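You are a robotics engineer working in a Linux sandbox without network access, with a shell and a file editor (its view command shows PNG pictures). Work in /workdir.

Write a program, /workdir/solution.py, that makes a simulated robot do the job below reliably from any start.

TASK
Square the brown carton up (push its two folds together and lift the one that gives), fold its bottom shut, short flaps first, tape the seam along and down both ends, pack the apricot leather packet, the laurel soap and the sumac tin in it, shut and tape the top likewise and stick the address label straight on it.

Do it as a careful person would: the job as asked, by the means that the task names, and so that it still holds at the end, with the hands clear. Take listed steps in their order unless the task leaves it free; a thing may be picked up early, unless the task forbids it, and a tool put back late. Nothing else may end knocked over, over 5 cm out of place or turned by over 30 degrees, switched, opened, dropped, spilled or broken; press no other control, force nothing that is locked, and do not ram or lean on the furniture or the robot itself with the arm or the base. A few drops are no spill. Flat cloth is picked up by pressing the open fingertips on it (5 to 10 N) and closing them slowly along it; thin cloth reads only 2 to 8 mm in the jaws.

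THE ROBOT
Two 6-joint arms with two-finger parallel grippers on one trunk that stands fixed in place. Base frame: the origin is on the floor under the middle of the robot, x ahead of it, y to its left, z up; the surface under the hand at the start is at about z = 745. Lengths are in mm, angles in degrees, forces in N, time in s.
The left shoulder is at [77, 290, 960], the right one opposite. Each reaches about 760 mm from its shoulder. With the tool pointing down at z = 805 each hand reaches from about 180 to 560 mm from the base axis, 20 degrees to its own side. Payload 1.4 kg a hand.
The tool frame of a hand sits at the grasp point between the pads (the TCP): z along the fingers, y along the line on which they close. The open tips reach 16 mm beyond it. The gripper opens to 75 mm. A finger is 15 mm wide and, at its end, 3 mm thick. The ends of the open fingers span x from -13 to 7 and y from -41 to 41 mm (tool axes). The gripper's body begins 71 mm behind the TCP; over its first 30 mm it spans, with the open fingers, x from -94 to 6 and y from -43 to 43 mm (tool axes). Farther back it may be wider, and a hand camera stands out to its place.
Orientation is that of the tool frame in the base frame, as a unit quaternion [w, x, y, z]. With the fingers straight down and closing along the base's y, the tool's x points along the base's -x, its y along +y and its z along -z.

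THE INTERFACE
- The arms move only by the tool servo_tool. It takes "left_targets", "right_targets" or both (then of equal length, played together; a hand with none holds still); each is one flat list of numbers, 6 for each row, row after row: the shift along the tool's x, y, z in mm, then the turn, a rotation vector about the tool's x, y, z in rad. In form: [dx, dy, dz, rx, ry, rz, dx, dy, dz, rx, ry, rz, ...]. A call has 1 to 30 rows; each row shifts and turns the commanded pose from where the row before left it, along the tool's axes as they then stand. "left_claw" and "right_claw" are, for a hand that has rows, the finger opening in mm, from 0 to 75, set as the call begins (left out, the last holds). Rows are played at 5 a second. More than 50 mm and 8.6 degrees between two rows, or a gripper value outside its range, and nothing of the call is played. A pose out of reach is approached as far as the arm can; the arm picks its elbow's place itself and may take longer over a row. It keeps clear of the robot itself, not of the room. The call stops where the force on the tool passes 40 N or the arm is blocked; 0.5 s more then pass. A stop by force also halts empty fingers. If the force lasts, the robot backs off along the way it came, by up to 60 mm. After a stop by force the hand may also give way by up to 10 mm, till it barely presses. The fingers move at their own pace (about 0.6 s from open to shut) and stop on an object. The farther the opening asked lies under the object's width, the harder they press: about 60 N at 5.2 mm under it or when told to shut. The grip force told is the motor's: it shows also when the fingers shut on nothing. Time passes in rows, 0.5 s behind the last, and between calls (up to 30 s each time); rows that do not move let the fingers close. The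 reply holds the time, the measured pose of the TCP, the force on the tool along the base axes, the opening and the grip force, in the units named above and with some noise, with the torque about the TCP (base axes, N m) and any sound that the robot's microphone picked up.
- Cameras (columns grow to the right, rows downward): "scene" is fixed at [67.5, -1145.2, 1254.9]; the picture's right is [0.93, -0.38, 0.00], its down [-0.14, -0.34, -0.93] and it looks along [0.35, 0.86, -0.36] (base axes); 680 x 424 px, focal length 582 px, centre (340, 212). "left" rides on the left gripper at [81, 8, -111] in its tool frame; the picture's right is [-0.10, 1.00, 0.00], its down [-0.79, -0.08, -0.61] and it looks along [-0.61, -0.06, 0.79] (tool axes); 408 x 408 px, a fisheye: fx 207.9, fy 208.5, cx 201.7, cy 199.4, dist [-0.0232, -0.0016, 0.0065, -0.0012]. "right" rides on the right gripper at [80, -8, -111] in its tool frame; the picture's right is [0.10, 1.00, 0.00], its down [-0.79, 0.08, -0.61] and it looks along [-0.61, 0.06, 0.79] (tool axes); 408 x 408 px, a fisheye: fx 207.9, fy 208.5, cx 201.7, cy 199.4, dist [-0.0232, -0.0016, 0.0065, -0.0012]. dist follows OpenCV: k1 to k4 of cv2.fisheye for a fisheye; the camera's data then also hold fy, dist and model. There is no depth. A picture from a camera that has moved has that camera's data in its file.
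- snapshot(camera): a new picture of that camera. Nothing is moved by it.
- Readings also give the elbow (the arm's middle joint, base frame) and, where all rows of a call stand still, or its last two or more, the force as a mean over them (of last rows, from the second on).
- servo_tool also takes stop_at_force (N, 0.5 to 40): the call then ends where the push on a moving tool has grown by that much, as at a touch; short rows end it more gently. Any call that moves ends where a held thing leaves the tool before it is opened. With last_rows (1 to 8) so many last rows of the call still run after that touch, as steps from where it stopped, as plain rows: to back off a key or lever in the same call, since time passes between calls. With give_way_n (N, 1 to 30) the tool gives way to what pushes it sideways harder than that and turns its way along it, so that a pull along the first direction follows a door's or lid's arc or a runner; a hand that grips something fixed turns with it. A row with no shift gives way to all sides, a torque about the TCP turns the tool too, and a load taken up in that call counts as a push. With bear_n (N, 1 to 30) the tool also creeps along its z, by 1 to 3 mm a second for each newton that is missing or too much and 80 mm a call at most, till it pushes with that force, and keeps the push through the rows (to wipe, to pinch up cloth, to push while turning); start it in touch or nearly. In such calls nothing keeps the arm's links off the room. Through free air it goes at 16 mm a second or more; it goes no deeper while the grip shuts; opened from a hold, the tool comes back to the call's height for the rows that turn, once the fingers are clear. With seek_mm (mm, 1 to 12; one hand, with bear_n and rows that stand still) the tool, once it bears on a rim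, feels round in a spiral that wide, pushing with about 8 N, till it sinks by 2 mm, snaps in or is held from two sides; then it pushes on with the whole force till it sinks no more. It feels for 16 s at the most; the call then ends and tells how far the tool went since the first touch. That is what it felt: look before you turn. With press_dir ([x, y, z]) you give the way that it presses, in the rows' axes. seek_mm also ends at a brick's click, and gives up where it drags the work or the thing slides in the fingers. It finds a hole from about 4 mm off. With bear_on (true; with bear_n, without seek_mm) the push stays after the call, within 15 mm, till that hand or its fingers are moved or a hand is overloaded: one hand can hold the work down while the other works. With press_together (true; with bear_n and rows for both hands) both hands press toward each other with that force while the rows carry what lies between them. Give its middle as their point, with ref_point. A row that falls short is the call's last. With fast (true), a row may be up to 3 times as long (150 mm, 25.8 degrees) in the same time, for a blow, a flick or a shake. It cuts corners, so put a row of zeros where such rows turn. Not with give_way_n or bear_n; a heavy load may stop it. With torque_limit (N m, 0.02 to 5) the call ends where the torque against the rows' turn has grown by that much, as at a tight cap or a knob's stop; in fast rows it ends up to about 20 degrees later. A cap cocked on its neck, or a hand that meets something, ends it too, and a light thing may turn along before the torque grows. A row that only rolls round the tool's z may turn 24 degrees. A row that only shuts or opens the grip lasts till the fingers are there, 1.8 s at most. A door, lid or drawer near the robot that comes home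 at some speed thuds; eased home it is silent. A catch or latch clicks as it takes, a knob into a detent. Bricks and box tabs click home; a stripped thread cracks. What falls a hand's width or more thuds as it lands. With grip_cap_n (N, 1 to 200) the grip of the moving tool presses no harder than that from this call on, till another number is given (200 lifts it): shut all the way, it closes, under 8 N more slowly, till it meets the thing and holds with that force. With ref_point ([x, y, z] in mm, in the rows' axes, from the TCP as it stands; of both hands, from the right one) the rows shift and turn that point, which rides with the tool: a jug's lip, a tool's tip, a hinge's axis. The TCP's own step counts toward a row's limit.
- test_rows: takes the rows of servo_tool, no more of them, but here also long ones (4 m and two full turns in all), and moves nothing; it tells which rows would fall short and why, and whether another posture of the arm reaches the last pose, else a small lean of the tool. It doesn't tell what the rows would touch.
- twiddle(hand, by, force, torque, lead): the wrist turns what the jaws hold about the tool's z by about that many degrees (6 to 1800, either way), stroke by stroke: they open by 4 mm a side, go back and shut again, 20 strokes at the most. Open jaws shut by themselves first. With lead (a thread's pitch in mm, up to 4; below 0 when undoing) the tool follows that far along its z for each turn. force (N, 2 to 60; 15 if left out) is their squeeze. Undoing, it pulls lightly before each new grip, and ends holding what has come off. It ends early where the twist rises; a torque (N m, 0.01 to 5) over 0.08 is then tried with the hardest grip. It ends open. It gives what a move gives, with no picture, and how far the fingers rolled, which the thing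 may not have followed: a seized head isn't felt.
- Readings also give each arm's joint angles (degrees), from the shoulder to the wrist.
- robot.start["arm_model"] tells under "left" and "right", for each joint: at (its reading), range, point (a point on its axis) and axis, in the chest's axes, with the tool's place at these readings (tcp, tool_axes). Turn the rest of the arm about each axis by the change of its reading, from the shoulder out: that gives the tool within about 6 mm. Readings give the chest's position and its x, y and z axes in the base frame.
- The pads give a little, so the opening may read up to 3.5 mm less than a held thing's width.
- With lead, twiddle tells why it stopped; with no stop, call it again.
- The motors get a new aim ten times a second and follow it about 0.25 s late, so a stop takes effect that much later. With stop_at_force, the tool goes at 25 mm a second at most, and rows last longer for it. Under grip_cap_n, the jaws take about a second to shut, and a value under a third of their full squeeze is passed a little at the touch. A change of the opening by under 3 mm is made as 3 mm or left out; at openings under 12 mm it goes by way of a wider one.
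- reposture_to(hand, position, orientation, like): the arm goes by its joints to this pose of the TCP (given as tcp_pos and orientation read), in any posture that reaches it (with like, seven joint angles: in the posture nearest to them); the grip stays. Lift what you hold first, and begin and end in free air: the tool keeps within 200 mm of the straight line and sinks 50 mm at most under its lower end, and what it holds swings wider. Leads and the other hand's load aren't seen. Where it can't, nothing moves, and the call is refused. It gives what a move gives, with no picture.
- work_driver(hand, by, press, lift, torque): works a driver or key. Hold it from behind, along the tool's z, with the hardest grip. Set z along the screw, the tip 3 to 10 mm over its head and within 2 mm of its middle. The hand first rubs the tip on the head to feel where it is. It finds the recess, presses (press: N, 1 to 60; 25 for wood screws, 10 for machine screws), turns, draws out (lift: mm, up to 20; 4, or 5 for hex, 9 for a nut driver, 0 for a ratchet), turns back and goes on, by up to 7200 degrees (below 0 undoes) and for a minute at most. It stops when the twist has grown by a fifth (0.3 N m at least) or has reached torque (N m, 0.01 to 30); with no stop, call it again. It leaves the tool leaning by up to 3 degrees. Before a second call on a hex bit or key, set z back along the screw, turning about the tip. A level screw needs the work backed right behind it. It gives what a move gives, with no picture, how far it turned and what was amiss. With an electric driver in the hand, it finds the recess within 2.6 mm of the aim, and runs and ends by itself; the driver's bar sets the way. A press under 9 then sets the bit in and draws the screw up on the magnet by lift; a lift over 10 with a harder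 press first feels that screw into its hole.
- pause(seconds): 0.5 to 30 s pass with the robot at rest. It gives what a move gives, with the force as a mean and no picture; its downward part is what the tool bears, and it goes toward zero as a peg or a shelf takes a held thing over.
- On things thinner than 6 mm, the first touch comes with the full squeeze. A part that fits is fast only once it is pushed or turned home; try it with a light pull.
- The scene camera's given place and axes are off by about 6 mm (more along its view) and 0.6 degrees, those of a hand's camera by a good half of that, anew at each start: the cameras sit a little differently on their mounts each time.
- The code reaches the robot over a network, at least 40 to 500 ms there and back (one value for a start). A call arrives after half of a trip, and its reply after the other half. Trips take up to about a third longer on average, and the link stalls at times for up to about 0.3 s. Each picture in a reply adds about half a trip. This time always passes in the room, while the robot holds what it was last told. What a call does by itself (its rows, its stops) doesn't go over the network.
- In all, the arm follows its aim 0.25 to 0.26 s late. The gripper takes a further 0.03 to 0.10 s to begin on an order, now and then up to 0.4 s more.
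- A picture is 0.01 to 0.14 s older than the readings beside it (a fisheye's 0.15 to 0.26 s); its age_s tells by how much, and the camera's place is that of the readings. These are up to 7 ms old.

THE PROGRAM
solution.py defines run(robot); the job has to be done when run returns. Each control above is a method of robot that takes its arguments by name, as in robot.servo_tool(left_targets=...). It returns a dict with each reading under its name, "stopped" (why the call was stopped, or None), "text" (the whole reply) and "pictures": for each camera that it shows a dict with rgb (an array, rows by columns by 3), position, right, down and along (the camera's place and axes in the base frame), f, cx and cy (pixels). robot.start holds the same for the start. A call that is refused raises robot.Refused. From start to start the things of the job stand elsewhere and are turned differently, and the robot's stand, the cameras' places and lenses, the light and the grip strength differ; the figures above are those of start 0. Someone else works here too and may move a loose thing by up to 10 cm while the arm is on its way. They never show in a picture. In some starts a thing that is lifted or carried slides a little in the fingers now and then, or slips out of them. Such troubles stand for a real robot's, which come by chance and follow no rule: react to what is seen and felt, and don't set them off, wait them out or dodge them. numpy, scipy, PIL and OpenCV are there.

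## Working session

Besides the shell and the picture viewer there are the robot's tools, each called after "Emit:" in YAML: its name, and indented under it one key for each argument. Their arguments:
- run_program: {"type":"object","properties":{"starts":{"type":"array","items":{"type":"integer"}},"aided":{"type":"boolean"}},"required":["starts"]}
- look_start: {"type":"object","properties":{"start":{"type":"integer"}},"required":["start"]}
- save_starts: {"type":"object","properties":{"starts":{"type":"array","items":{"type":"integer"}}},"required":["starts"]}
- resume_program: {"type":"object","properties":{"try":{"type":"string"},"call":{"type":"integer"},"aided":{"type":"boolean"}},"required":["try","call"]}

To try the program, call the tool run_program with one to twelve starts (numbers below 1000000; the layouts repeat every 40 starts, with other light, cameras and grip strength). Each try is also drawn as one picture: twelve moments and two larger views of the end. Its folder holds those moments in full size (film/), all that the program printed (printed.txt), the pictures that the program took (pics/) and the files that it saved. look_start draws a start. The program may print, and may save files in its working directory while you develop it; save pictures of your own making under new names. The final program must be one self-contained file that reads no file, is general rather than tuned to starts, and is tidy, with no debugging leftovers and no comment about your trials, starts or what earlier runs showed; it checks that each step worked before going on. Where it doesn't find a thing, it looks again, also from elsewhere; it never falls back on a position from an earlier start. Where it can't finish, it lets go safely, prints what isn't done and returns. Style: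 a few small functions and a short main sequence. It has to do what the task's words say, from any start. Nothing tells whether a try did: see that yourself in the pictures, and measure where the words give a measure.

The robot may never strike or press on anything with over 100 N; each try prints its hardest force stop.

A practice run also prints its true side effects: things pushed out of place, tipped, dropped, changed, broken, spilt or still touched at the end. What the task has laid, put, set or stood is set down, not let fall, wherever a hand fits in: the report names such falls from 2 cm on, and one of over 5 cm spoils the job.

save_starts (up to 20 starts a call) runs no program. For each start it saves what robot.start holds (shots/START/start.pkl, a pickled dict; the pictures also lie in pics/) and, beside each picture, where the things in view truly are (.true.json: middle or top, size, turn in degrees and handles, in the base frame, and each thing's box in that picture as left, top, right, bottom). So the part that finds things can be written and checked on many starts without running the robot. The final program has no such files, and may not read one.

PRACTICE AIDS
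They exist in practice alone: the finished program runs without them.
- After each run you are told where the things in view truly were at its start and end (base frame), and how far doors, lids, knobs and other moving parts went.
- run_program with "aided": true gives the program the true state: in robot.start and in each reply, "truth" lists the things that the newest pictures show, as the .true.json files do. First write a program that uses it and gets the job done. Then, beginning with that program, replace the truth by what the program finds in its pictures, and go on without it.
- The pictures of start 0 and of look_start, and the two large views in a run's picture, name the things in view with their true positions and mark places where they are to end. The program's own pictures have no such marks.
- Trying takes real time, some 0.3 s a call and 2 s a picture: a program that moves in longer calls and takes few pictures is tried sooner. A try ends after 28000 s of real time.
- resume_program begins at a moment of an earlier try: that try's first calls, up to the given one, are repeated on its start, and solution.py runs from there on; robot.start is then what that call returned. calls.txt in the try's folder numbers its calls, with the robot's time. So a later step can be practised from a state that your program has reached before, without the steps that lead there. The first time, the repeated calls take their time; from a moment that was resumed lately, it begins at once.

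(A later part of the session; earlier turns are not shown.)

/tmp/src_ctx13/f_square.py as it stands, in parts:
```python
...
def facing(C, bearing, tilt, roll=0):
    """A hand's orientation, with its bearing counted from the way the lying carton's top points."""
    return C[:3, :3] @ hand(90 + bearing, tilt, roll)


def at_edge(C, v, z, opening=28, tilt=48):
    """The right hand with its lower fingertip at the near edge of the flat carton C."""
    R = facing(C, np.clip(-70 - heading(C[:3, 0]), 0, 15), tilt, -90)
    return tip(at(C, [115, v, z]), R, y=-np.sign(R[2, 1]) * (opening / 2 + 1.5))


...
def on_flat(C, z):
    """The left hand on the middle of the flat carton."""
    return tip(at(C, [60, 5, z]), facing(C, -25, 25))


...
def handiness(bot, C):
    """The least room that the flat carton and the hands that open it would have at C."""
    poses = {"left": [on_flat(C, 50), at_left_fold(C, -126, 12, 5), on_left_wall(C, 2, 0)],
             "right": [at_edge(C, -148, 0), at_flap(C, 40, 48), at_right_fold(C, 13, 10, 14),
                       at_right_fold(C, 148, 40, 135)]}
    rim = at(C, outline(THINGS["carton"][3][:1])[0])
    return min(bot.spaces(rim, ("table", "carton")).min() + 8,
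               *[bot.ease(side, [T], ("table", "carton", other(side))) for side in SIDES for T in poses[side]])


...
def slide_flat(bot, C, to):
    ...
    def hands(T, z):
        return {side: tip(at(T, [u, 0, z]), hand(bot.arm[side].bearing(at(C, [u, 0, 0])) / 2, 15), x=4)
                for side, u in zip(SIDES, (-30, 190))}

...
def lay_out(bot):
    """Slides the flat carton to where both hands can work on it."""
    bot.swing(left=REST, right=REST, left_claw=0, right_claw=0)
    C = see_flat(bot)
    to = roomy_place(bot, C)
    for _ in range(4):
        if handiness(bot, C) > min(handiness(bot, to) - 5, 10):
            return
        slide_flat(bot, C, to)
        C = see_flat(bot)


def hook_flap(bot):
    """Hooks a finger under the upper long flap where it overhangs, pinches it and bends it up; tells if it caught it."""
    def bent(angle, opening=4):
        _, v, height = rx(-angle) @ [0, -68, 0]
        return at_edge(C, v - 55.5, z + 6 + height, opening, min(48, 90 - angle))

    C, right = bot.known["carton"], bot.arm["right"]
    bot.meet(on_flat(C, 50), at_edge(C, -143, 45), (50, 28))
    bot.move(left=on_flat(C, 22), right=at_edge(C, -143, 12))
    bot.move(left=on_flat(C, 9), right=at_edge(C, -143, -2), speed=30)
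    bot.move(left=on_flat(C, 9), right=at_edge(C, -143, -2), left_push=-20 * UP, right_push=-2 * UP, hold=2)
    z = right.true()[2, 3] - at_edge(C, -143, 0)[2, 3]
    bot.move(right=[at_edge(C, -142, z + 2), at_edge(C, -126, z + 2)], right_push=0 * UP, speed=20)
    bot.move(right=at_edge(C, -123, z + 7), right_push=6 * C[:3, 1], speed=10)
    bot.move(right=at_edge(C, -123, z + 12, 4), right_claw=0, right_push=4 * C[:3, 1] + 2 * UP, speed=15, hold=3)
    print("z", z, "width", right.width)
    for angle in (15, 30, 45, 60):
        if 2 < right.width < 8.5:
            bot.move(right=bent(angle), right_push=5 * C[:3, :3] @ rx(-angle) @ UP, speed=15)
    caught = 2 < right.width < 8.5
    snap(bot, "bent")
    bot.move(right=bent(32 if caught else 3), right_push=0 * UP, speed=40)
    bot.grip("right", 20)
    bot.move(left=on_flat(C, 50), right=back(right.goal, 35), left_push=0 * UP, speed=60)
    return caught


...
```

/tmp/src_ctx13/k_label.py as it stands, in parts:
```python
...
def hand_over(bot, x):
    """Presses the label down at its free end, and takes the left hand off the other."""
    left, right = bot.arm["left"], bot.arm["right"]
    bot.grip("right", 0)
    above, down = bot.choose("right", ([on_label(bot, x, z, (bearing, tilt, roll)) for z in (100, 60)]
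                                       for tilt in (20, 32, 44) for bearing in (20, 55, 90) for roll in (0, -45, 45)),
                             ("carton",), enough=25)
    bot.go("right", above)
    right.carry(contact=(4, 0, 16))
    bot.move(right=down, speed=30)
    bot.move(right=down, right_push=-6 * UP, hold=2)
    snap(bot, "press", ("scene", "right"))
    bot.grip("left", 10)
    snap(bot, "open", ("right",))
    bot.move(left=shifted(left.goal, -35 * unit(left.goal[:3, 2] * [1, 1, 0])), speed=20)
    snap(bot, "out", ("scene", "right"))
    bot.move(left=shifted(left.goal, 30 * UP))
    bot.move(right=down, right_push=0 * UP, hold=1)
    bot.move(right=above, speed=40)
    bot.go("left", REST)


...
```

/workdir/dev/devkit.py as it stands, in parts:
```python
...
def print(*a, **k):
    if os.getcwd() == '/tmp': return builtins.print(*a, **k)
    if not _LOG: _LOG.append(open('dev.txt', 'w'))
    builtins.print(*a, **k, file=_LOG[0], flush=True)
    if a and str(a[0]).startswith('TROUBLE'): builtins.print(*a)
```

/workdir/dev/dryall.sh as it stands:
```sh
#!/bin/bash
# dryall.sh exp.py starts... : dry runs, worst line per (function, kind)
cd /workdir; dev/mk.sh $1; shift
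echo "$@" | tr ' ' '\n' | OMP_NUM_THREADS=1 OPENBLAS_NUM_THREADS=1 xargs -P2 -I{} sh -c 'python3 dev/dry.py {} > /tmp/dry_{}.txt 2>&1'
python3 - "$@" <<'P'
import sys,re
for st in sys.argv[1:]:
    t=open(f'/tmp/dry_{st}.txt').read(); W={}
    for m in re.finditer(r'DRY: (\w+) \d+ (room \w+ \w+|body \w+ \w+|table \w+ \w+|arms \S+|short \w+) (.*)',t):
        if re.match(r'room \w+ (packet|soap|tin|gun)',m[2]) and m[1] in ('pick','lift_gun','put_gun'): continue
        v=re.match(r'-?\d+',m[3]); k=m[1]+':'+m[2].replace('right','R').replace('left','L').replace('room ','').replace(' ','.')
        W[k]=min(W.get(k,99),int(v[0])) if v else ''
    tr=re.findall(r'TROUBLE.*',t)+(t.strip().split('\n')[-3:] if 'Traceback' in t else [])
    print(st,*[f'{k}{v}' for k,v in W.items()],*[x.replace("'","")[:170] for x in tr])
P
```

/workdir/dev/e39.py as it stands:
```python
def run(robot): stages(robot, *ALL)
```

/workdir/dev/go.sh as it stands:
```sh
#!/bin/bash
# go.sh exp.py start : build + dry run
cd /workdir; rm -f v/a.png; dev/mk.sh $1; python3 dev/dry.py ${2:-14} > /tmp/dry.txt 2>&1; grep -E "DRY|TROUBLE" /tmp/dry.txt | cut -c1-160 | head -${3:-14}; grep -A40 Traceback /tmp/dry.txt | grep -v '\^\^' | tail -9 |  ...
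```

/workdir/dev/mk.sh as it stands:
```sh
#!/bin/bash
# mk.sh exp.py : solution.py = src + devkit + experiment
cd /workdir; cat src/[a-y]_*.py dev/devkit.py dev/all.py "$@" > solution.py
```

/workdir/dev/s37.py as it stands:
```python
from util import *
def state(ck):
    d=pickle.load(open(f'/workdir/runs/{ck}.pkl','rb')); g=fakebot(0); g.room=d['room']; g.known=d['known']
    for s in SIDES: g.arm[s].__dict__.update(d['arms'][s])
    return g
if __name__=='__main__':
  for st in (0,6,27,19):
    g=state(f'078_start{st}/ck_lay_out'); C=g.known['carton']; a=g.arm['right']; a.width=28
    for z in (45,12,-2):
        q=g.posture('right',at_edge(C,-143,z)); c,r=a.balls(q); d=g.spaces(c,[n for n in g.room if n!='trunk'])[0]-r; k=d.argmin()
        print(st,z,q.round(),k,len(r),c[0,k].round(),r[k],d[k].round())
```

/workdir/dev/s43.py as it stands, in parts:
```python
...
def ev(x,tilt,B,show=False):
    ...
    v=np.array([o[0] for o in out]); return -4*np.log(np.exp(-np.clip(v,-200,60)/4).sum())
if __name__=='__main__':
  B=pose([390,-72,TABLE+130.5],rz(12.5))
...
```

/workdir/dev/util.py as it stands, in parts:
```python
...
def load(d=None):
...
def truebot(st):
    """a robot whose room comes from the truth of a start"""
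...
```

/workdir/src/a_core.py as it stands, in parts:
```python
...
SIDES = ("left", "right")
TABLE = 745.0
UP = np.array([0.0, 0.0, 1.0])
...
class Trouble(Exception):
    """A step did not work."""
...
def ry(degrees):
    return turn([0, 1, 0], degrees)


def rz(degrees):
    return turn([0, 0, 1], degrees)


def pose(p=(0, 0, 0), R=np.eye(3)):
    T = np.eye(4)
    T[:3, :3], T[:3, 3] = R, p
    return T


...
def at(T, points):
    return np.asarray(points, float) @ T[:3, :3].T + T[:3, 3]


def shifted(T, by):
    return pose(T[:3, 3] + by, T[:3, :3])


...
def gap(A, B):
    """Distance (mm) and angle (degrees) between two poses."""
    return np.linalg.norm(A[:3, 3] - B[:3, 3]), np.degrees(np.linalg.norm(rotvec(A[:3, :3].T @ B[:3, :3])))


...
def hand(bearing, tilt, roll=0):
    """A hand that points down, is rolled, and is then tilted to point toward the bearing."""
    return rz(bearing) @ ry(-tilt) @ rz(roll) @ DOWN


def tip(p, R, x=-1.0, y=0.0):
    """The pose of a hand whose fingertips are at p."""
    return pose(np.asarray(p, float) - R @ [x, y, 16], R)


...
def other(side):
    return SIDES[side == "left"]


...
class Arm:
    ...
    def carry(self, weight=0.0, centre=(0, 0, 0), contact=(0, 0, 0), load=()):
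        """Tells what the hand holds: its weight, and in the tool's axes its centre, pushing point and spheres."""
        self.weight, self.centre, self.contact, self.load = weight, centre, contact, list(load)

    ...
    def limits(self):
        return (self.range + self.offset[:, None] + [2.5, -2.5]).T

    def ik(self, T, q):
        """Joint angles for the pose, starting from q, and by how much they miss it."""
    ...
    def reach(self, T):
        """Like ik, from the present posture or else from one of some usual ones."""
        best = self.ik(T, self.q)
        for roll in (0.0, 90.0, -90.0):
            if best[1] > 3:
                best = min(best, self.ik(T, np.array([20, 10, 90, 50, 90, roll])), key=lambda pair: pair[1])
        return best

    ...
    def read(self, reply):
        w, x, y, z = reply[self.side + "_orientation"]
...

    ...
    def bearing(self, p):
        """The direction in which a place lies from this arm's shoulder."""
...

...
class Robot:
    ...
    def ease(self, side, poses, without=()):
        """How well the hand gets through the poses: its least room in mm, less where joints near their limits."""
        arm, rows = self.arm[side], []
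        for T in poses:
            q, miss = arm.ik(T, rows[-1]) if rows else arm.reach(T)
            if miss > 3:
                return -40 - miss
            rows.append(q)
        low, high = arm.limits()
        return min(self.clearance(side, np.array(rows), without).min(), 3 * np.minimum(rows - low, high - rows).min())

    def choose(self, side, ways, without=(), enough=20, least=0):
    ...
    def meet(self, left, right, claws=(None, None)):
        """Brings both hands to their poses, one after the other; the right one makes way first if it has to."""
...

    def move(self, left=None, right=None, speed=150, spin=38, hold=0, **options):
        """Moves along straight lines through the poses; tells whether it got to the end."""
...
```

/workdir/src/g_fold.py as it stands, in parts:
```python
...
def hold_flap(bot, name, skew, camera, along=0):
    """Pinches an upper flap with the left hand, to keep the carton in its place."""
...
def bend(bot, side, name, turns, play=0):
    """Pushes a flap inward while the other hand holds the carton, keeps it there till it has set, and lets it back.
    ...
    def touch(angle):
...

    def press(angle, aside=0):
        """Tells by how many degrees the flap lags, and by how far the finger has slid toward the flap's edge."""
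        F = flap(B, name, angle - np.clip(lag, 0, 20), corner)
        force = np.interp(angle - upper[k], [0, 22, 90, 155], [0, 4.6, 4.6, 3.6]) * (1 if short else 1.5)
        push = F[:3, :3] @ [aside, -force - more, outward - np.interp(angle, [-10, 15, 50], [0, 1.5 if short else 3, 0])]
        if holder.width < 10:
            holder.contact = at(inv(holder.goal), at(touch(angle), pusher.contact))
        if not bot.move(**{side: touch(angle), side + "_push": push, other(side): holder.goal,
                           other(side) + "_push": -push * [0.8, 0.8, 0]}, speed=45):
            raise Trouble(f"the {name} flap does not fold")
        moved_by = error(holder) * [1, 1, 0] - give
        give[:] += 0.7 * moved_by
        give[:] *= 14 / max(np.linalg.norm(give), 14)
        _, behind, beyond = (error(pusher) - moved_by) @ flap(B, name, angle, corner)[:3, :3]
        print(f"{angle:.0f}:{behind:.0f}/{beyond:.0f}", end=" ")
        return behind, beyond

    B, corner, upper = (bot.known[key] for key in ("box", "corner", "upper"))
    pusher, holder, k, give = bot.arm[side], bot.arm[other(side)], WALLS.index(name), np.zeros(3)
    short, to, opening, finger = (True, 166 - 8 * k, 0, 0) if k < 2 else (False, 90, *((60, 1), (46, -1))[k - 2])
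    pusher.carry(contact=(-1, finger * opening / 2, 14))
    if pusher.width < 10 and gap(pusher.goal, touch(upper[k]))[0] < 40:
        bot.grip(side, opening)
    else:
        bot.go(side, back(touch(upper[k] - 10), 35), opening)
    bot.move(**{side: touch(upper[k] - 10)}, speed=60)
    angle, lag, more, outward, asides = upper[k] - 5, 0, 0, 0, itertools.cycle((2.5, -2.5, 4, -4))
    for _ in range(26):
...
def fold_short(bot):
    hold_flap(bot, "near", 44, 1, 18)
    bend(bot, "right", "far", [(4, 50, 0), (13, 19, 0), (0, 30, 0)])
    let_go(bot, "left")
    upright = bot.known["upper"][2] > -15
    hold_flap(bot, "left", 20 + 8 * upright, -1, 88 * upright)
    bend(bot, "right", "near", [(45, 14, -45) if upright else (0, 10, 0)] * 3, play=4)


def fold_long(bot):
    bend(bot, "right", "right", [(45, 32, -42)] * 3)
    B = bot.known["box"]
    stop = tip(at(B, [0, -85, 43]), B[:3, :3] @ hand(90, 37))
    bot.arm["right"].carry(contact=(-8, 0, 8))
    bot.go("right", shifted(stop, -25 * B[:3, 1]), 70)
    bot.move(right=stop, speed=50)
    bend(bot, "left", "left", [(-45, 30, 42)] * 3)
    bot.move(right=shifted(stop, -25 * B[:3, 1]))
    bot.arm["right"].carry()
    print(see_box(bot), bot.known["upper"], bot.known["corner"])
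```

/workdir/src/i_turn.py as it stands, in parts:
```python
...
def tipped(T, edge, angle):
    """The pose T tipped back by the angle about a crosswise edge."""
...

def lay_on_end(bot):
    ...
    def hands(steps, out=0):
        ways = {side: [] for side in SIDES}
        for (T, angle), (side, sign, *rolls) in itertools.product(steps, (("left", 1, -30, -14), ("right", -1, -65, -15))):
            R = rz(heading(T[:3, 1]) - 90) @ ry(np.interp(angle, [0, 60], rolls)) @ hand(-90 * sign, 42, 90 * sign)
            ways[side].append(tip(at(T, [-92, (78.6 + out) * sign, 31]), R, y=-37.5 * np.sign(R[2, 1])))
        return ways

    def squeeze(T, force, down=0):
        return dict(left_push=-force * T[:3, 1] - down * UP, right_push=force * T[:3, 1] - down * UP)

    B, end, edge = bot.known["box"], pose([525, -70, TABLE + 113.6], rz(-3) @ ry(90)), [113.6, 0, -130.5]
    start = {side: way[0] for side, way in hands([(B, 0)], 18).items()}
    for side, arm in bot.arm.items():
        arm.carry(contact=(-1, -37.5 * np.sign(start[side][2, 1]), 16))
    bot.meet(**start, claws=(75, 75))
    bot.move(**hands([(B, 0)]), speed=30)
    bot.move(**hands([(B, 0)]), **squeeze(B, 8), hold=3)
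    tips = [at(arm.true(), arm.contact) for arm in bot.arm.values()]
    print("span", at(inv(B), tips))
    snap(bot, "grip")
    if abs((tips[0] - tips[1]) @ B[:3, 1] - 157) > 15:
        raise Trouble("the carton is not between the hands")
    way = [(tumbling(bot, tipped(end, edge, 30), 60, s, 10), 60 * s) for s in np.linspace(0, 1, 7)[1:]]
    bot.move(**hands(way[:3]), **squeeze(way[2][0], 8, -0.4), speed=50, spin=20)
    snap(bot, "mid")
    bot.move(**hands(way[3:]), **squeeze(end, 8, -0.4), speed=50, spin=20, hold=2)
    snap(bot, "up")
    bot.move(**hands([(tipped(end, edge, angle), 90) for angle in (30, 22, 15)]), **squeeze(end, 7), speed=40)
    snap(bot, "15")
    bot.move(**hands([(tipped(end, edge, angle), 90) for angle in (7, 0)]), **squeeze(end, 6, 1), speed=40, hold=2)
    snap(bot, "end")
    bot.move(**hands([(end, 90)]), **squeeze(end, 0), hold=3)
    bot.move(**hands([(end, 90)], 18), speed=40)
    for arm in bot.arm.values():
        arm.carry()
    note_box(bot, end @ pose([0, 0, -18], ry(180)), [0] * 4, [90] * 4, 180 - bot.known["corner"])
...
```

```bash
cd /workdir && python3 - <<'E'
def sub(f,a,b,n=1):
    s=open(f).read(); assert s.count(a)>=1,(f,a); assert n==0 or s.count(a)==n,(f,a,s.count(a)); open(f,'w').write(s.replace(a,b))
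sub('src/g_fold.py','''        if not bot.move(**{side: touch(angle), side + "_push": push, other(side): holder.goal,
                           other(side) + "_push": -push * [0.8, 0.8, 0]}, speed=45):
            raise Trouble(f"the {name} flap does not fold")
''','''        bot.move(**{side: touch(angle), side + "_push": push, other(side): holder.goal,
                    other(side) + "_push": -push * [0.8, 0.8, 0]}, speed=45)
''')
sub('src/g_fold.py','(False, 90, *((60, 1), (46, -1))[k - 2])','(False, 90, 50, 1 if side == "left" else -1)')
sub('src/g_fold.py','''hold_flap(bot, "left", 20 + 8 * upright, -1, 88 * upright)
    bend(bot, "right", "near", [(45, 14, -45) if upright else (0, 10, 0)] * 3, play=4)''','''hold_flap(bot, "left", 20 + 7 * upright, -1, 90 * upright)
    bend(bot, "right", "near", [(44, 46, -46), (42, 22, -46), (48, 15, -45)] if upright else [(0, 10, 0)] * 3, play=4)''')
sub('src/g_fold.py','[(45, 32, -42)] * 3','[(55, 40, -52)] * 3')
sub('src/g_fold.py','[(-45, 30, 42)] * 3','[(-55, 40, 52)] * 3')
sub('src/g_fold.py','stop = tip(at(B, [0, -85, 43]), B[:3, :3] @ hand(90, 37))','stop = tip(at(B, [0, -84, 43]), B[:3, :3] @ hand(90, 46))')
sub('src/g_fold.py','carry(contact=(-8, 0, 8))','carry(contact=(-6, 0, 14))')
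sub('src/g_fold.py','hold_flap(bot, "near", 44, 1, 18)','hold_flap(bot, "near", 43, 1, 24)')
E
cd dev && python3 - <<'E'
s=open('s43.py').read()
s=s[:s.index("if __name__")]+'''
def cost(x,tilt,B):
    rel=np.abs([x[1]-x[0]-60,x[2]-x[1]-30,x[4]-x[3]-60,x[5]-x[4]-30])
    return ev(x,tilt,B)-W*(rel*[1,.4,1,.4]).sum()
if __name__=='__main__':
  B=pose([390,-72,TABLE+130.5],rz(12.5)); tilt=float(sys.argv[1])
  for W in (.08,.2):
   for x in ([-50,-30,-20,-60,10,10,480,-80,-15,72.],[-10,20,20,-70,-45,-30,480,-80,-15,72.]):
    x=np.array(x); best=cost(x,tilt,B); rng=np.random.default_rng(0)
    for sc in np.geomspace(1,.12,500):
        y=x+sc*rng.normal(0,[14,14,14,14,14,14,15,25,8,5])*(rng.random(10)<.4); v=cost(y,tilt,B)
        if v>best: best,x=v,y
    print(tilt,W,x.round(),round(best)); ev(x,tilt,B,True)
'''
open('s43.py','w').write(s)
E
export OMP_NUM_THREADS=1; (python3 s43.py 42 > /tmp/a1 &  python3 s43.py 47 > /tmp/a2; wait); cat /tmp/a1 /tmp/a2 | cut -c1-130
```

```text
42.0 0.08 [-48. -26. -25. -60.  -1.  20. 474. -61. -21.  62.] 7
[(20, '0leftroom12'), (20, '20cmd'), (21, '40cmd'), (22, '0rightroom0'), (22, '20leftroom12'), (22, '20rightroom18'), (22, '40righ
42.0 0.08 [-47.  -0. -16. -62. -39. -49. 496. -73.  -5.  94.] 3
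[(17, '0rightroom0'), (18, '90cmd'), (18, '90rightroom18'), (20, '0rightj3'), (22, 'pinch'), (23, '0cmd'), (24, '0leftroom20')]
42.0 0.2 [-49. -10. -24. -59.   1.  17. 462. -98. -21.  61.] 2
[(18, '0leftroom0'), (19, '40cmd'), (21, '20leftroom12'), (21, '60cmd'), (22, '0rightroom18'), (22, '20rightroom18'), (22, '40righ
42.0 0.2 [-50.  10.  -4. -64.  -6. -15. 500. -88.   3.  55.] -2
[(12, 'pinch'), (14, '90cmd'), (15, '0leftroom12'), (15, '20leftroom12'), (15, '40leftroom12'), (15, '60leftroom12'), (16, '75cmd'
47.0 0.08 [-45.  -9. -20. -43.  18.  14. 483. -36. -14.  66.] 11
[(26, '0leftroom0'), (26, '0rightroom18'), (26, '20leftroom20'), (26, '20rightroom18'), (26, '40leftroom20'), (26, '40rightroom18'
47.0 0.08 [-44. -15. -24. -57.   3.  14. 489. -49. -16.  66.] 11
[(26, '0leftroom12'), (26, '0rightroom14'), (26, '20leftroom20'), (26, '20rightroom14'), (26, '40leftroom20'), (26, '40rightroom14
47.0 0.2 [-46.  -7. -19. -61.  -1.  15. 480. -36. -14.  63.] 6
[(21, '0leftroom0'), (25, '20leftroom12'), (26, '0rightroom14'), (26, '20rightroom14'), (26, '40leftroom20'), (26, '40rightroom14'
47.0 0.2 [-46.  10. -11. -64.  -5.  -7. 502. -84.  -1.  57.] 2
[(16, '90cmd'), (19, '0leftroom12'), (19, '20leftroom12'), (20, '40leftroom12'), (20, '60leftroom12'), (21, 'pinch'), (23, '0right
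```

```bash
cd /workdir && python3 - <<'E'
def sub(f,a,b,n=1):
    s=open(f).read(); assert s.count(a)>=1,(f,a); assert n==0 or s.count(a)==n,(f,a,s.count(a)); open(f,'w').write(s.replace(a,b))
f='src/i_turn.py'
sub(f,'(("left", 1, -30, -14), ("right", -1, -65, -15))','(("left", 1, -45, -15, -22), ("right", -1, -55, 3, 14))')
sub(f,'np.interp(angle, [0, 60], rolls)) @ hand(-90 * sign, 42,','np.interp(angle, [0, 60, 90], rolls)) @ hand(-90 * sign, 45,')
sub(f,'y=-37.5 *','y=-33.5 *'); sub(f,'(-1, -37.5 *','(-1, -33.5 *'); sub(f,'claws=(75, 75)','claws=(67, 67)')
sub(f,'pose([525, -70, TABLE + 113.6], rz(-3) @ ry(90))','pose([484, -48, TABLE + 113.6], rz(-15) @ ry(90))')
sub(f,'(tipped(end, edge, angle), 90)','(tipped(end, edge, angle), 90 - angle)',2)
E
dev/go.sh dev/e39.py 14 40; cd dev; cat > s47.py <<'E'
import pickle,glob,numpy as np
for d in sorted(glob.glob('/workdir/runs/0[4-8]*_start*')):
    try: log=pickle.load(open(d+'/log.pkl','rb'))['log']
    except Exception as e: continue
    last={}; out=[]
    for n,name,r in log:
        for t in r.get('truth') or []:
            if 'centre' not in t or 'flap' in t['name'] or 'wall' in t['name']: continue
            c=np.array(t['centre']); k=t['name']
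            if k in last and np.linalg.norm(c-last[k][1])>15 and abs(c[2]-last[k][1][2])<3 and (k!='brown carton' or n<60) and k not in ('red tape gun',)*(n>200): out.append(f"{k[-8:]}@{last[k][0]}-{n}:{(c-last[k][1]).round()[:2]}")
            last[k]=(n,c)
    if out: print(d[14:],*out[:4])
E
python3 s47.py | cut -c1-200 | tail -40
```

```text
DRY: hook_flap 55 arms cmd 16
DRY: lift_gun 239 room right gun -21 [ 354. -512.  769.]
DRY: lay_on_end 313 arms cmd 15
DRY: lay_on_end 315 arms cmd 15
DRY: lay_on_end 317 arms cmd 24
DRY: lift_gun 547 room right gun -21 [ 354. -512.  769.]
built
078_start14 n carton@38-54:[-37.  -3.]
078_start16 n carton@38-54:[-46.  25.]
078_start18 n carton@48-49:[-4. 26.]
078_start19 n carton@48-49:[ 19. -10.]
078_start2 n carton@48-49:[41. 17.]
078_start23 n carton@38-54:[16. 69.]
078_start31 n carton@38-54:[19. 25.]
078_start4 n carton@38-54:[19. 27.]
078_start5 n carton@48-49:[16. 17.]
078_start6 n carton@38-54:[56.  2.]
079_start0 n carton@48-49:[ 55. -11.]
079_start14 r packet@484-485:[-16.  -8.] umac tin@484-485:[-12. -10.] r packet@488-489:[-9. 15.] rel soap@488-489:[ 3. 16.]
079_start18 n carton@48-49:[28. 24.]
079_start2 n carton@48-49:[43. 15.]
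079_start7 n carton@48-49:[50. 33.]
```

```bash
cd /workdir && python3 - <<'E'
def sub(f,a,b,n=1):
    s=open(f).read(); assert s.count(a)>=1,(f,a); assert n==0 or s.count(a)==n,(f,a,s.count(a)); open(f,'w').write(s.replace(a,b))
f='src/f_square.py'
sub(f,'"right": [at_edge(C, -148, 0), at_flap','"right": [at_edge(C, -148, 0), at_edge(C, -148, 32), at_flap')
sub(f,'bot.meet(on_flat(C, 50), at_edge(C, -143, 45), (50, 28))','bot.meet(on_flat(C, 50), at_edge(C, -143, 32), (50, 28))')
sub(f,'''        if handiness(bot, C) > min(handiness(bot, to) - 5, 10):
            return''','''        now = handiness(bot, C)
        if now > min(handiness(bot, to) - 5, 10) or now > -4 and gap(C, to)[0] < 15:
            return''')
E
time dev/dryall.sh dev/e39.py 0 2 3 4 5 6 7 12 13 15 16 17 18 19 20 22 23 24 25 26 27 28 29 30 31 32 34 36 | sed 's/hook_flap:arms.cmd1[0-9] //; s/lay_on_end:arms.cmd1[0-9] *//' | cut -c1-260; grep -h roomy /tmp/dry_{0,3,2,4,5}.txt
```

```text
0 
2 lift_gun:body.R.cam put_gun:body.R.cam lay_on_end:body.R.cam 
3 TROUBLE the left hand cannot reach [ 484. -104.  781.] [crack_open, hook_flap, move, solve]
4 
5 hand_over:arms.cmd24
6 lift_gun:body.R.cam put_gun:body.R.cam lay_on_end:body.R.cam 
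7 
12 
13 
15 
16 
17 
18 
19 hand_over:arms.cmd24 TROUBLE the left hand finds no free way to [380. 368. 998.] [stick_label, hand_over, go, route]
20 
22 
23 
24 
25 
26 push_folds:L.label-3 
27 hand_over:arms.cmd24
28 
29 
30 hand_over:arms.cmd24
31 hand_over:arms.cmd24 TROUBLE the left hand finds no free way to [380. 368. 998.] [stick_label, hand_over, go, route]
32 
34 
36 
roomy [474.3 -28.5] -78.0 10 now -131
roomy [479.6 -47.7] -83.0 11 now -166
roomy [503.5 -32.6] -90.0 16 now -157
roomy [503.3  15.1] -90.0 20 now -108
roomy [474.6 -28.3] -75.0 20 now -62
real	7m13.754s
user	13m29.753s
sys	0m26.311s
```

```bash
cd /workdir; grep -E "DRY|roomy|flat|TROUBLE" /tmp/dry_3.txt | cut -c1-150; grep -E "DRY" /tmp/dry_2.txt | cut -c1-150; tail -5 /tmp/dry_19.txt | cut -c1-200
```

```text
flat [424.1 -13.8] -106.0 1.2 0.6
roomy [479.6 -47.7] -83.0 11 now -166
flat [479.6 -47.7] -83.0 1.2 0.6
TROUBLE the left hand cannot reach [ 484. -104.  781.] ['crack_open', 'hook_flap', 'move', 'solve']
DRY: hook_flap 69 arms cmd 17
DRY: lift_gun 250 body right cam [ 182. -564.  865.] [ 315. -545.  834.]
DRY: lift_gun 251 body right cam [ 181. -563.  836.] [ 314. -543.  804.]
DRY: lift_gun 252 body right cam [ 184. -566.  845.] [ 317. -548.  813.]
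DRY: lift_gun 253 body right cam [ 181. -561.  833.] [ 313. -541.  801.]
DRY: lift_gun 254 body right cam [ 180. -562.  825.] [ 313. -542.  793.]
DRY: lift_gun 255 body right cam [ 180. -563.  801.] [ 312. -544.  769.]
DRY: lift_gun 255 room right gun -21 [ 312. -544.  769.]
DRY: lift_gun 257 body right cam [ 182. -566.  818.] [ 315. -548.  786.]
DRY: put_gun 313 body right cam [ 178. -562.  869.] [ 311. -543.  835.]
DRY: put_gun 314 body right cam [ 178. -562.  869.] [ 311. -543.  835.]
DRY: put_gun 315 body right cam [ 178. -562.  859.] [ 311. -543.  826.]
DRY: put_gun 317 body right cam [ 178. -562.  810.] [ 310. -543.  777.]
DRY: put_gun 318 body right cam [ 178. -562.  799.] [ 310. -543.  765.]
DRY: put_gun 320 body right cam [ 178. -562.  799.] [ 310. -543.  765.]
DRY: put_gun 321 body right cam [ 181. -565.  818.] [ 313. -547.  786.]
DRY: lay_on_end 326 body right cam [ 180. -564.  875.] [ 313. -546.  842.]
DRY: lay_on_end 330 arms cmd 15
DRY: lay_on_end 332 arms cmd 15
DRY: lay_on_end 334 arms cmd 24
DRY: lift_gun 559 body right cam [ 182. -564.  865.] [ 315. -545.  834.]
DRY: lift_gun 560 body right cam [ 181. -563.  836.] [ 314. -543.  804.]
DRY: lift_gun 561 body right cam [ 184. -566.  845.] [ 317. -548.  813.]
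DRY: lift_gun 562 body right cam [ 181. -561.  833.] [ 313. -541.  801.]
DRY: lift_gun 563 body right cam [ 180. -562.  825.] [ 313. -542.  793.]
DRY: lift_gun 564 body right cam [ 180. -563.  801.] [ 312. -544.  769.]
DRY: lift_gun 564 room right gun -21 [ 312. -544.  769.]
DRY: lift_gun 566 body right cam [ 182. -566.  818.] [ 315. -548.  786.]
DRY: put_gun 624 body right cam [ 178. -561.  869.] [ 310. -543.  835.]
DRY: put_gun 625 body right cam [ 178. -561.  860.] [ 310. -543.  826.]
DRY: put_gun 627 body right cam [ 178. -561.  811.] [ 310. -543.  777.]
DRY: put_gun 628 body right cam [ 178. -561.  799.] [ 310. -543.  765.]
DRY: put_gun 630 body right cam [ 178. -561.  799.] [ 310. -543.  765.]
DRY: put_gun 631 body right cam [ 180. -564.  818.] [ 313. -547.  786.]
664 press l [377. -30. 867.] e[-1.  1. -4.] a0 P[ 0.5 -0.  -0.3] w3 r [456. -25. 860.] e[-1. -1. -4.] a1 P[-0.4 -0.   0.8] w3
666 open l [377. -30. 867.] e[-1.  1. -4.] a0 P[ 0.5 -0.  -0.3] w10 r [456. -25. 860.] e[-1. -1. -4.] a1 P[-0.4 -0.   0.8] w3
669 out l [342. -26. 872.] e[-1.  1.  2.] a0 P[ 0.8 -0.3 -0.2] w10 r [456. -25. 860.] e[-1. -1. -4.] a1 P[-0.4 -0.   0.8] w3
TROUBLE the left hand finds no free way to [380. 368. 998.] ['stick_label', 'hand_over', 'go', 'route']
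673 trouble l [343. -29. 904.] e[-0. -1.  4.] a1 P[ 0.8 -0.2 -0.3] w10 r [457. -25. 909.] e[0. 0. 5.] a1 P[ 0.5  0.2 -1.7] w3
```

```bash
cd /workdir/dev && cat > s42.py <<'E'
from s37 import *
g=truebot(3); C=pose([479.6,-47.7,745],rz(-83)); a=g.arm['left']
q,m=a.reach(on_flat(C,50)); print(q.round(),m)
for z in (40,30,22,9): q,m=a.ik(on_flat(C,z),q); print(z,q.round(),round(m))
for t in (25,30,35):
  for b in (-25,-40):
    T=tip(at(C,[60,5,9]),facing(C,b,t)); print(t,b,a.reach(T)[0].round(),round(a.reach(T)[1]))
E
python3 s42.py; sed -n 1,12p /tmp/dry_3.txt | cut -c1-200
```

```text
[ 45.  82.  11.  65. 101.  25.] 1.390232186784464
40 [ 45.  81.  14.  62. 101.  25.] 0
30 [ 45.  79.  21.  57. 101.  25.] 0
22 [ 45.  78.  24.  55. 101.  25.] 0
9 [ 45.  78.  27.  52. 101.  25.] 0
25 -25 [ 45.  78.  27.  52. 101.  25.] 0
25 -40 [44. 74. 35. 46. 95. 10.] 0
30 -25 [ 46.  69.  48.  36. 103.  24.] 0
30 -40 [44. 66. 54. 31. 96. 10.] 0
35 -25 [ 46.  63.  61.  24. 106.  24.] 0
35 -40 [45. 61. 66. 19. 97. 10.] 0
checkpoint survey at call 36
36  l [376.  78. 950.] e[0. 0. 0.] a0 P[-0.2  0.2  0.3] w75 r [ 453. -161.  969.] e[0. 0. 0.] a0 P[ 0.2 -0.1 -0.8] w75
flat [424.1 -13.8] -106.0 1.2 0.6
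roomy [479.6 -47.7] -83.0 11 now -166
flat [479.6 -47.7] -83.0 1.2 0.6
checkpoint lay_out at call 55
55  l [420.   7. 920.] e[-3. -0.  2.] a0 P[ 0.3  0.  -0.1] w3 r [ 437. -245.  920.] e[-2. -0.  1.] a0 P[ 0.2  0.  -0.1] w3
TROUBLE the left hand cannot reach [ 484. -104.  781.] ['crack_open', 'hook_flap', 'move', 'solve']
61 trouble l [ 482. -103.  806.] e[-2.  1. -3.] a1 P[-3.5  2.7  9.6] w50 r [ 347. -179.  797.] e[-2. -1. -2.] a1 P[-0.4 -0.1  0.2] w28
```

```bash
cd /workdir && python3 - <<'E'
def sub(f,a,b,n=1):
    s=open(f).read(); assert s.count(a)>=1,(f,a); assert n==0 or s.count(a)==n,(f,a,s.count(a)); open(f,'w').write(s.replace(a,b))
sub('src/f_square.py','''    return tip(at(C, [60, 5, z]), facing(C, -25, 25))''','''    p = at(C, [60, 5, z])
    return tip(p, facing(C, -25, np.interp(np.linalg.norm(p[:2] - [60, 300]), [540, 620], [25, 38])))''')
sub('src/a_core.py','''        low, high = arm.limits()
        return min(self.clearance''','''        low, high = arm.limits()
        low[2] = 14
        return min(self.clearance''')
sub('src/k_label.py','''    bot.move(left=shifted(left.goal, 30 * UP))
    bot.move(right=down, right_push=0 * UP, hold=1)
    bot.move(right=above, speed=40)
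''','''    bot.move(left=[shifted(left.goal, by) for by in ([0, 0, 30], [0, 90, 50])])
    bot.move(right=down, right_push=0 * UP, hold=1)
    bot.move(right=above, speed=40)
''')
E
time dev/dryall.sh dev/e39.py 3 19 | cut -c1-260; dev/mk.sh dev/e39.py
```

```text
3 TROUBLE the left hand cannot reach [515. -20. 772.] [lay_out, slide_flat, move, solve]
19 hook_flap:arms.cmd13 lay_on_end:arms.cmd15 hand_over:arms.cmd24
real	0m28.466s
user	0m31.470s
sys	0m0.985s
```

```bash
cd /workdir && python3 - <<'E'
def sub(f,a,b,n=1):
    s=open(f).read(); assert s.count(a)>=1,(f,a); assert n==0 or s.count(a)==n,(f,a,s.count(a)); open(f,'w').write(s.replace(a,b))
sub('src/f_square.py','''    return tip(p, facing(C, -25, np.interp(np.linalg.norm(p[:2] - [60, 300]), [540, 620], [25, 38])))''','''    return tip(p, facing(C, -25, max(25, tilt_for("left", p))))''')
sub('src/f_square.py','''        return {side: tip(at(T, [u, 0, z]), hand(bot.arm[side].bearing(at(C, [u, 0, 0])) / 2, 15), x=4)
                for side, u in zip(SIDES, (-30, 190))}''','''        places = zip(SIDES, at(T, [[-30, 0, z], [190, 0, z]]), at(C, [[-30, 0, z], [190, 0, z]]))
        return {side: tip(p, hand(bot.arm[side].bearing(first) / 2, max(15, tilt_for(side, p))), x=4)
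                for side, p, first in places}''')
sub('src/a_core.py','''def tip(p, R''','''def tilt_for(side, p):
    """How far a hand has to be tilted to reach a place near the table with some ease."""
    return np.interp(np.linalg.norm(p[:2] - [60, 300 if side == "left" else -300]), [440, 620], [5, 38])


def tip(p, R''')
E
time dev/dryall.sh dev/e39.py 3 0 | cut -c1-260; grep -h roomy /tmp/dry_{3,0}.txt; dev/mk.sh dev/e39.py
```

```text
3 hook_flap:arms.cmd22 lay_on_end:arms.cmd15
0 hook_flap:arms.cmd23 lay_on_end:arms.cmd15
roomy [508.1 -48.1] -91.0 14 now -166
roomy [474.3 -28.5] -78.0 10 now -131
real	0m25.845s
user	0m49.551s
sys	0m1.646s
```

Emit:
run_program:
  starts: [0,2,3,7,12,14,18,23,31,13]
  aided: true

```text
start 0: the program ran to its end; ended at 185 s after 104 calls; force stops 0; side effects: none; picture: runs/082_start0/film.png
truly, at the start (base frame, mm): apricot leather packet middle [465.0, 384.0, 760.0], turned -177.0 degrees; brown carton inside top [351.0, -27.0, 823.0], turned -79.0 degrees; laurel soap middle [343.0, -368.0, 766.0], turned -74.0 degrees; sumac tin middle [440.0, -346.0, 763.0], turned -78.0 degrees; address label middle [473.0, 246.0, 825.0], turned -177.0 degrees; brown carton back bottom flap middle [337.0, -183.0, 756.0], turned to 0.0 degrees (shut 90.0, open 0.0); brown carton right bottom flap middle [348.0, -216.0, 749.0], turned to -0.0 degrees (shut 90.0, open 0.0); brown carton left bottom flap middle [305.0, 0.0, 753.0], turned to 0.0 degrees (shut 90.0, open 0.0); brown carton left wall middle [393.0, 17.0, 753.0], turned to 2.0 degrees (shut 90.0, open 0.0); brown carton back wall middle [429.0, -164.0, 756.0], turned to 178.0 degrees (shut 90.0, open 0.0); label feeder middle [475.0,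 213.0, 787.0], turned -177.0 degrees; brown carton front bottom flap middle [308.0, -36.0, 747.0], turned to 0.0 degrees (shut 90.0, open 0.0); brown carton right wall middle [436.0, -199.0, 749.0], turned to 2.0 degrees (shut 90.0, open 0.0); brown carton left top flap middle [481.0, 35.0, 753.0], turned to 0.0 degrees (shut 90.0, open 0.0); brown carton back top flap middle [521.0, -146.0, 756.0], turned to 0.0 degrees (shut 90.0, open 0.0); brown carton right top flap middle [524.0, -181.0, 749.0], turned to -0.0 degrees (shut 90.0, open 0.0)
truly, at the end (base frame, mm): brown carton middle [398.0, -18.0, 747.0], turned -62.0 degrees; apricot leather packet middle [465.0, 384.0, 760.0], turned -177.0 degrees; brown carton inside top [355.0, -41.0, 823.0], turned -62.0 degrees; laurel soap middle [343.0, -368.0, 766.0], turned -74.0 degrees; sumac tin middle [440.0, -346.0, 763.0], turned -78.0 degrees; address label middle [473.0, 246.0, 825.0], turned -177.0 degrees; brown carton left wall middle [382.0, 13.0, 753.0], turned to 2.0 degrees (shut 90.0, open 0.0); brown carton back wall middle [469.0, -150.0, 756.0], turned to 178.0 degrees (shut 90.0, open 0.0); brown carton front top flap middle [481.0, 27.0, 747.0], turned to 0.0 degrees (shut 90.0, open 0.0); brown carton front bottom flap middle [316.0, -62.0, 747.0], turned to 0.0 degrees (shut 90.0, open 0.0); brown carton left top flap middle [461.0, 56.0, 753.0], turned to 0.0 degrees (shut 90.0, open 0.0); brown carton left bottom flap middle [302.0, -30.0, 753.0], turned to 0.0 degrees (shut 90.0, open 0.0); brown carton back top flap middle [552.0, -105.0, 756.0], turned to 0.0 degrees (shut 90.0, open 0.0); brown carton right wall middle [486.0, -181.0, 749.0], turned to 2.0 degrees (shut 90.0, open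 0.0); brown carton back bottom flap middle [387.0, -194.0, 756.0], turned to 0.0 degrees (shut 90.0, open 0.0); brown carton right top flap middle [565.0, -138.0, 749.0], turned to -0.0 degrees (shut 90.0, open 0.0)
truly, parts that move: brown carton back bottom flap turns from 90 (shut) to 0 (open) degrees: 0 at the start, 0 to 0 on the way, 0 at the end; brown carton right bottom flap turns from 90 (shut) to 0 (open) degrees: -0 at the start, -0 to -0 on the way, -0 at the end; brown carton left bottom flap turns from 90 (shut) to 0 (open) degrees: 0 at the start, 0 to 0 on the way, 0 at the end; brown carton left wall turns from 90 (shut) to 0 (open) degrees: 2 at the start, 2 to 2 on the way, 2 at the end; brown carton back wall turns from 90 (shut) to 0 (open) degrees: 178 at the start, 178 to 178 on the way, 178 at the end; brown carton front bottom flap turns from 90 (shut) to 0 (open) degrees: 0 at the start, 0 to 0 on the way, 0 at the end; brown carton right wall turns from 90 (shut) to 0 (open) degrees: 2 at the start, 2 to 2 on the way, 2 at the end; brown carton left top flap turns from 90 (shut) to 0 (open) degrees: 0 at the start, 0 to 0 on the way, 0 at the end
TROUBLE the right hand cannot reach [ 316. -193.  799.] ['crack_open', 'hook_flap', 'meet', 'go', 'posture']

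start 2: the program ran to its end; ended at 1692 s after 688 calls; force stops 0; side effects: none; picture: runs/082_start2/film.png
truly, at the start (base frame, mm): apricot leather packet middle [303.0, 278.0, 760.0], turned -106.0 degrees; brown carton inside top [369.0, -52.0, 823.0], turned -91.0 degrees; laurel soap middle [296.0, -395.0, 766.0], turned -81.0 degrees; sumac tin middle [396.0, -386.0, 763.0], turned -85.0 degrees; address label middle [436.0, 240.0, 825.0], turned -106.0 degrees; brown carton back bottom flap middle [321.0, -201.0, 756.0], turned to 0.0 degrees (shut 90.0, open 0.0); brown carton right bottom flap middle [324.0, -236.0, 749.0], turned to -0.0 degrees (shut 90.0, open 0.0); brown carton front bottom flap middle [324.0, -51.0, 747.0], turned to 0.0 degrees (shut 90.0, open 0.0); brown carton left bottom flap middle [329.0, -16.0, 753.0], turned to 0.0 degrees (shut 90.0, open 0.0); brown carton back wall middle [415.0, -203.0, 756.0], turned to 178.0 degrees (shut 90.0, open 0.0); brown carton right wall middle [414.0, -239.0, 749.0], turned to 2.0 degrees (shut 90.0, open 0.0); brown carton left wall middle [419.0, -18.0, 753.0], turned to 2.0 degrees (shut 90.0, open 0.0); brown carton back top flap middle [508.0, -206.0, 756.0], turned to 0.0 degrees (shut 90.0, open 0.0); label tray middle [395.0, 252.0, 751.0], turned -106.0 degrees; brown carton right top flap middle [504.0, -241.0, 749.0], turned to -0.0 degrees (shut 90.0, open 0.0); label feeder middle [468.0, 231.0, 787.0], turned -106.0 degrees
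truly, at the end (base frame, mm): brown carton middle [457.0, -118.0, 802.0], turned -161.0 degrees; address label middle [434.0, -2.0, 860.0], turned -73.0 degrees; brown carton front top flap middle [445.0, -82.0, 858.0], turned to 90.4 degrees (shut 90.0, open 0.0); brown carton left top flap middle [500.0, -24.0, 849.0], turned to 97.2 degrees (shut 90.0, open 0.0); brown carton back top flap middle [414.0, -11.0, 858.0], turned to 90.5 degrees (shut 90.0, open 0.0); brown carton right top flap middle [359.0, -69.0, 850.0], turned to 96.9 degrees (shut 90.0, open 0.0); brown carton left wall middle [535.0, -10.0, 802.0], turned to 87.4 degrees (shut 90.0, open 0.0); brown carton front bottom flap middle [445.0, -82.0, 747.0], turned to 90.0 degrees (shut 90.0, open 0.0); brown carton right wall middle [324.0, -82.0, 802.0], turned to 87.4 degrees (shut 90.0, open 0.0); brown carton back wall middle [402.0, 25.0, 802.0], turned to 92.6 degrees (shut 90.0, open 0.0); brown carton back bottom flap middle [414.0, -11.0, 747.0], turned to 90.0 degrees (shut 90.0, open 0.0); balcony door left sash middle [539.0, 541.0, 1107.0], slid to 0.0 (shut 0.0, open 600.0); carton leaflet middle [726.0, -112.0, 878.0], turned -83.0 degrees; label feeder middle [468.0, 231.0, 787.0], turned -106.0 degrees; label tray middle [395.0, 252.0, 751.0], turned -106.0 degrees; tape gun tray middle [368.0, -473.0, 751.0], turned -85.0 degrees
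truly, parts that move: brown carton back bottom flap turns from 90 (shut) to 0 (open) degrees: 0 at the start, -60.6 to 90.6 on the way, 90 at the end; brown carton right bottom flap turns from 90 (shut) to 0 (open) degrees: -0 at the start, -0 to 162.6 on the way, 89.7 at the end; brown carton front bottom flap turns from 90 (shut) to 0 (open) degrees: 0 at the start, 0 to 90.5 on the way, 90 at the end; brown carton left bottom flap turns from 90 (shut) to 0 (open) degrees: 0 at the start, 0 to 155.3 on the way, 89.7 at the end; brown carton back wall turns from 90 (shut) to 0 (open) degrees: 178 at the start, 45 to 178 on the way, 92.6 at the end; brown carton right wall turns from 90 (shut) to 0 (open) degrees: 2 at the start, 2 to 135 on the way, 87.4 at the end; brown carton left wall turns from 90 (shut) to 0 (open) degrees: 2 at the start, 2 to 135 on the way, 87.4 at the end; brown carton back top flap turns from 90 (shut) to 0 (open) degrees: 0 at the start, -1.8 to 90.5 on the way, 90.5 at the end

start 3: the program ran to its end; ended at 476 s after 239 calls; force stops 1, the hardest at 40 N; side effects: parcel back bottom is still touched; parcel front bottom is still touched; picture: runs/082_start3/film.png
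truly, at the start (base frame, mm): apricot leather packet middle [493.0, 368.0, 760.0], turned -177.0 degrees; brown carton inside top [376.0, 0.0, 823.0], turned -106.0 degrees; laurel soap middle [368.0, -363.0, 766.0], turned -93.0 degrees; sumac tin middle [467.0, -374.0, 763.0], turned -97.0 degrees; address label middle [500.0, 230.0, 825.0], turned -177.0 degrees; brown carton back bottom flap middle [293.0, -133.0, 756.0], turned to 0.0 degrees (shut 90.0, open 0.0); brown carton back wall middle [383.0, -158.0, 756.0], turned to 178.0 degrees (shut 90.0, open 0.0); brown carton left bottom flap middle [347.0, 44.0, 753.0], turned to 0.0 degrees (shut 90.0, open 0.0); brown carton front bottom flap middle [334.0, 12.0, 747.0], turned to 0.0 degrees (shut 90.0, open 0.0); brown carton back top flap middle [474.0, -183.0, 756.0], turned to 0.0 degrees (shut 90.0, open 0.0); brown carton left wall middle [433.0, 20.0, 753.0], turned to 2.0 degrees (shut 90.0, open 0.0); brown carton front top flap middle [514.0, -39.0, 747.0], turned to 0.0 degrees (shut 90.0, open 0.0); label feeder middle [502.0, 197.0, 787.0], turned -177.0 degrees; brown carton left top flap middle [520.0, -4.0, 753.0], turned to 0.0 degrees (shut 90.0, open 0.0); label tray middle [498.0, 273.0, 751.0], turned -177.0 degrees; tape gun tray middle [422.0, -453.0, 751.0], turned -97.0 degrees
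truly, at the end (base frame, mm): brown carton middle [422.0, -111.0, 890.0], turned 15.0 degrees; apricot leather packet middle [493.0, 368.0, 760.0], turned -177.0 degrees; brown carton inside top [401.0, -32.0, 932.0], turned 15.0 degrees; sumac tin middle [467.0, -374.0, 763.0], turned -97.0 degrees; address label middle [500.0, 230.0, 825.0], turned -177.0 degrees; brown carton back bottom flap middle [373.0, 51.0, 966.0], turned to -11.0 degrees (shut 90.0, open 0.0); brown carton front bottom flap middle [419.0, -99.0, 983.0], turned to 3.8 degrees (shut 90.0, open 0.0); brown carton back wall middle [377.0, 35.0, 874.0], turned to 87.5 degrees (shut 90.0, open 0.0); brown carton left bottom flap middle [302.0, -53.0, 969.0], turned to 21.6 degrees (shut 90.0, open 0.0); brown carton right bottom flap middle [470.0, -16.0, 929.0], turned to 97.5 degrees (shut 90.0, open 0.0); brown carton left wall middle [291.0, -66.0, 882.0], turned to 92.5 degrees (shut 90.0, open 0.0); brown carton right wall middle [507.0, -9.0, 882.0], turned to 92.5 degrees (shut 90.0, open 0.0); brown carton back top flap middle [380.0, 21.0, 782.0], turned to 7.7 degrees (shut 90.0, open 0.0); brown carton front top flap middle [424.0, -120.0, 796.0], turned to -0.8 degrees (shut 90.0, open 0.0); brown carton left top flap middle [293.0, -75.0, 793.0], turned to -0.9 degrees (shut 90.0, open 0.0); brown carton right top flap middle [509.0, -19.0, 793.0], turned to 1.1 degrees (shut 90.0, open 0.0)
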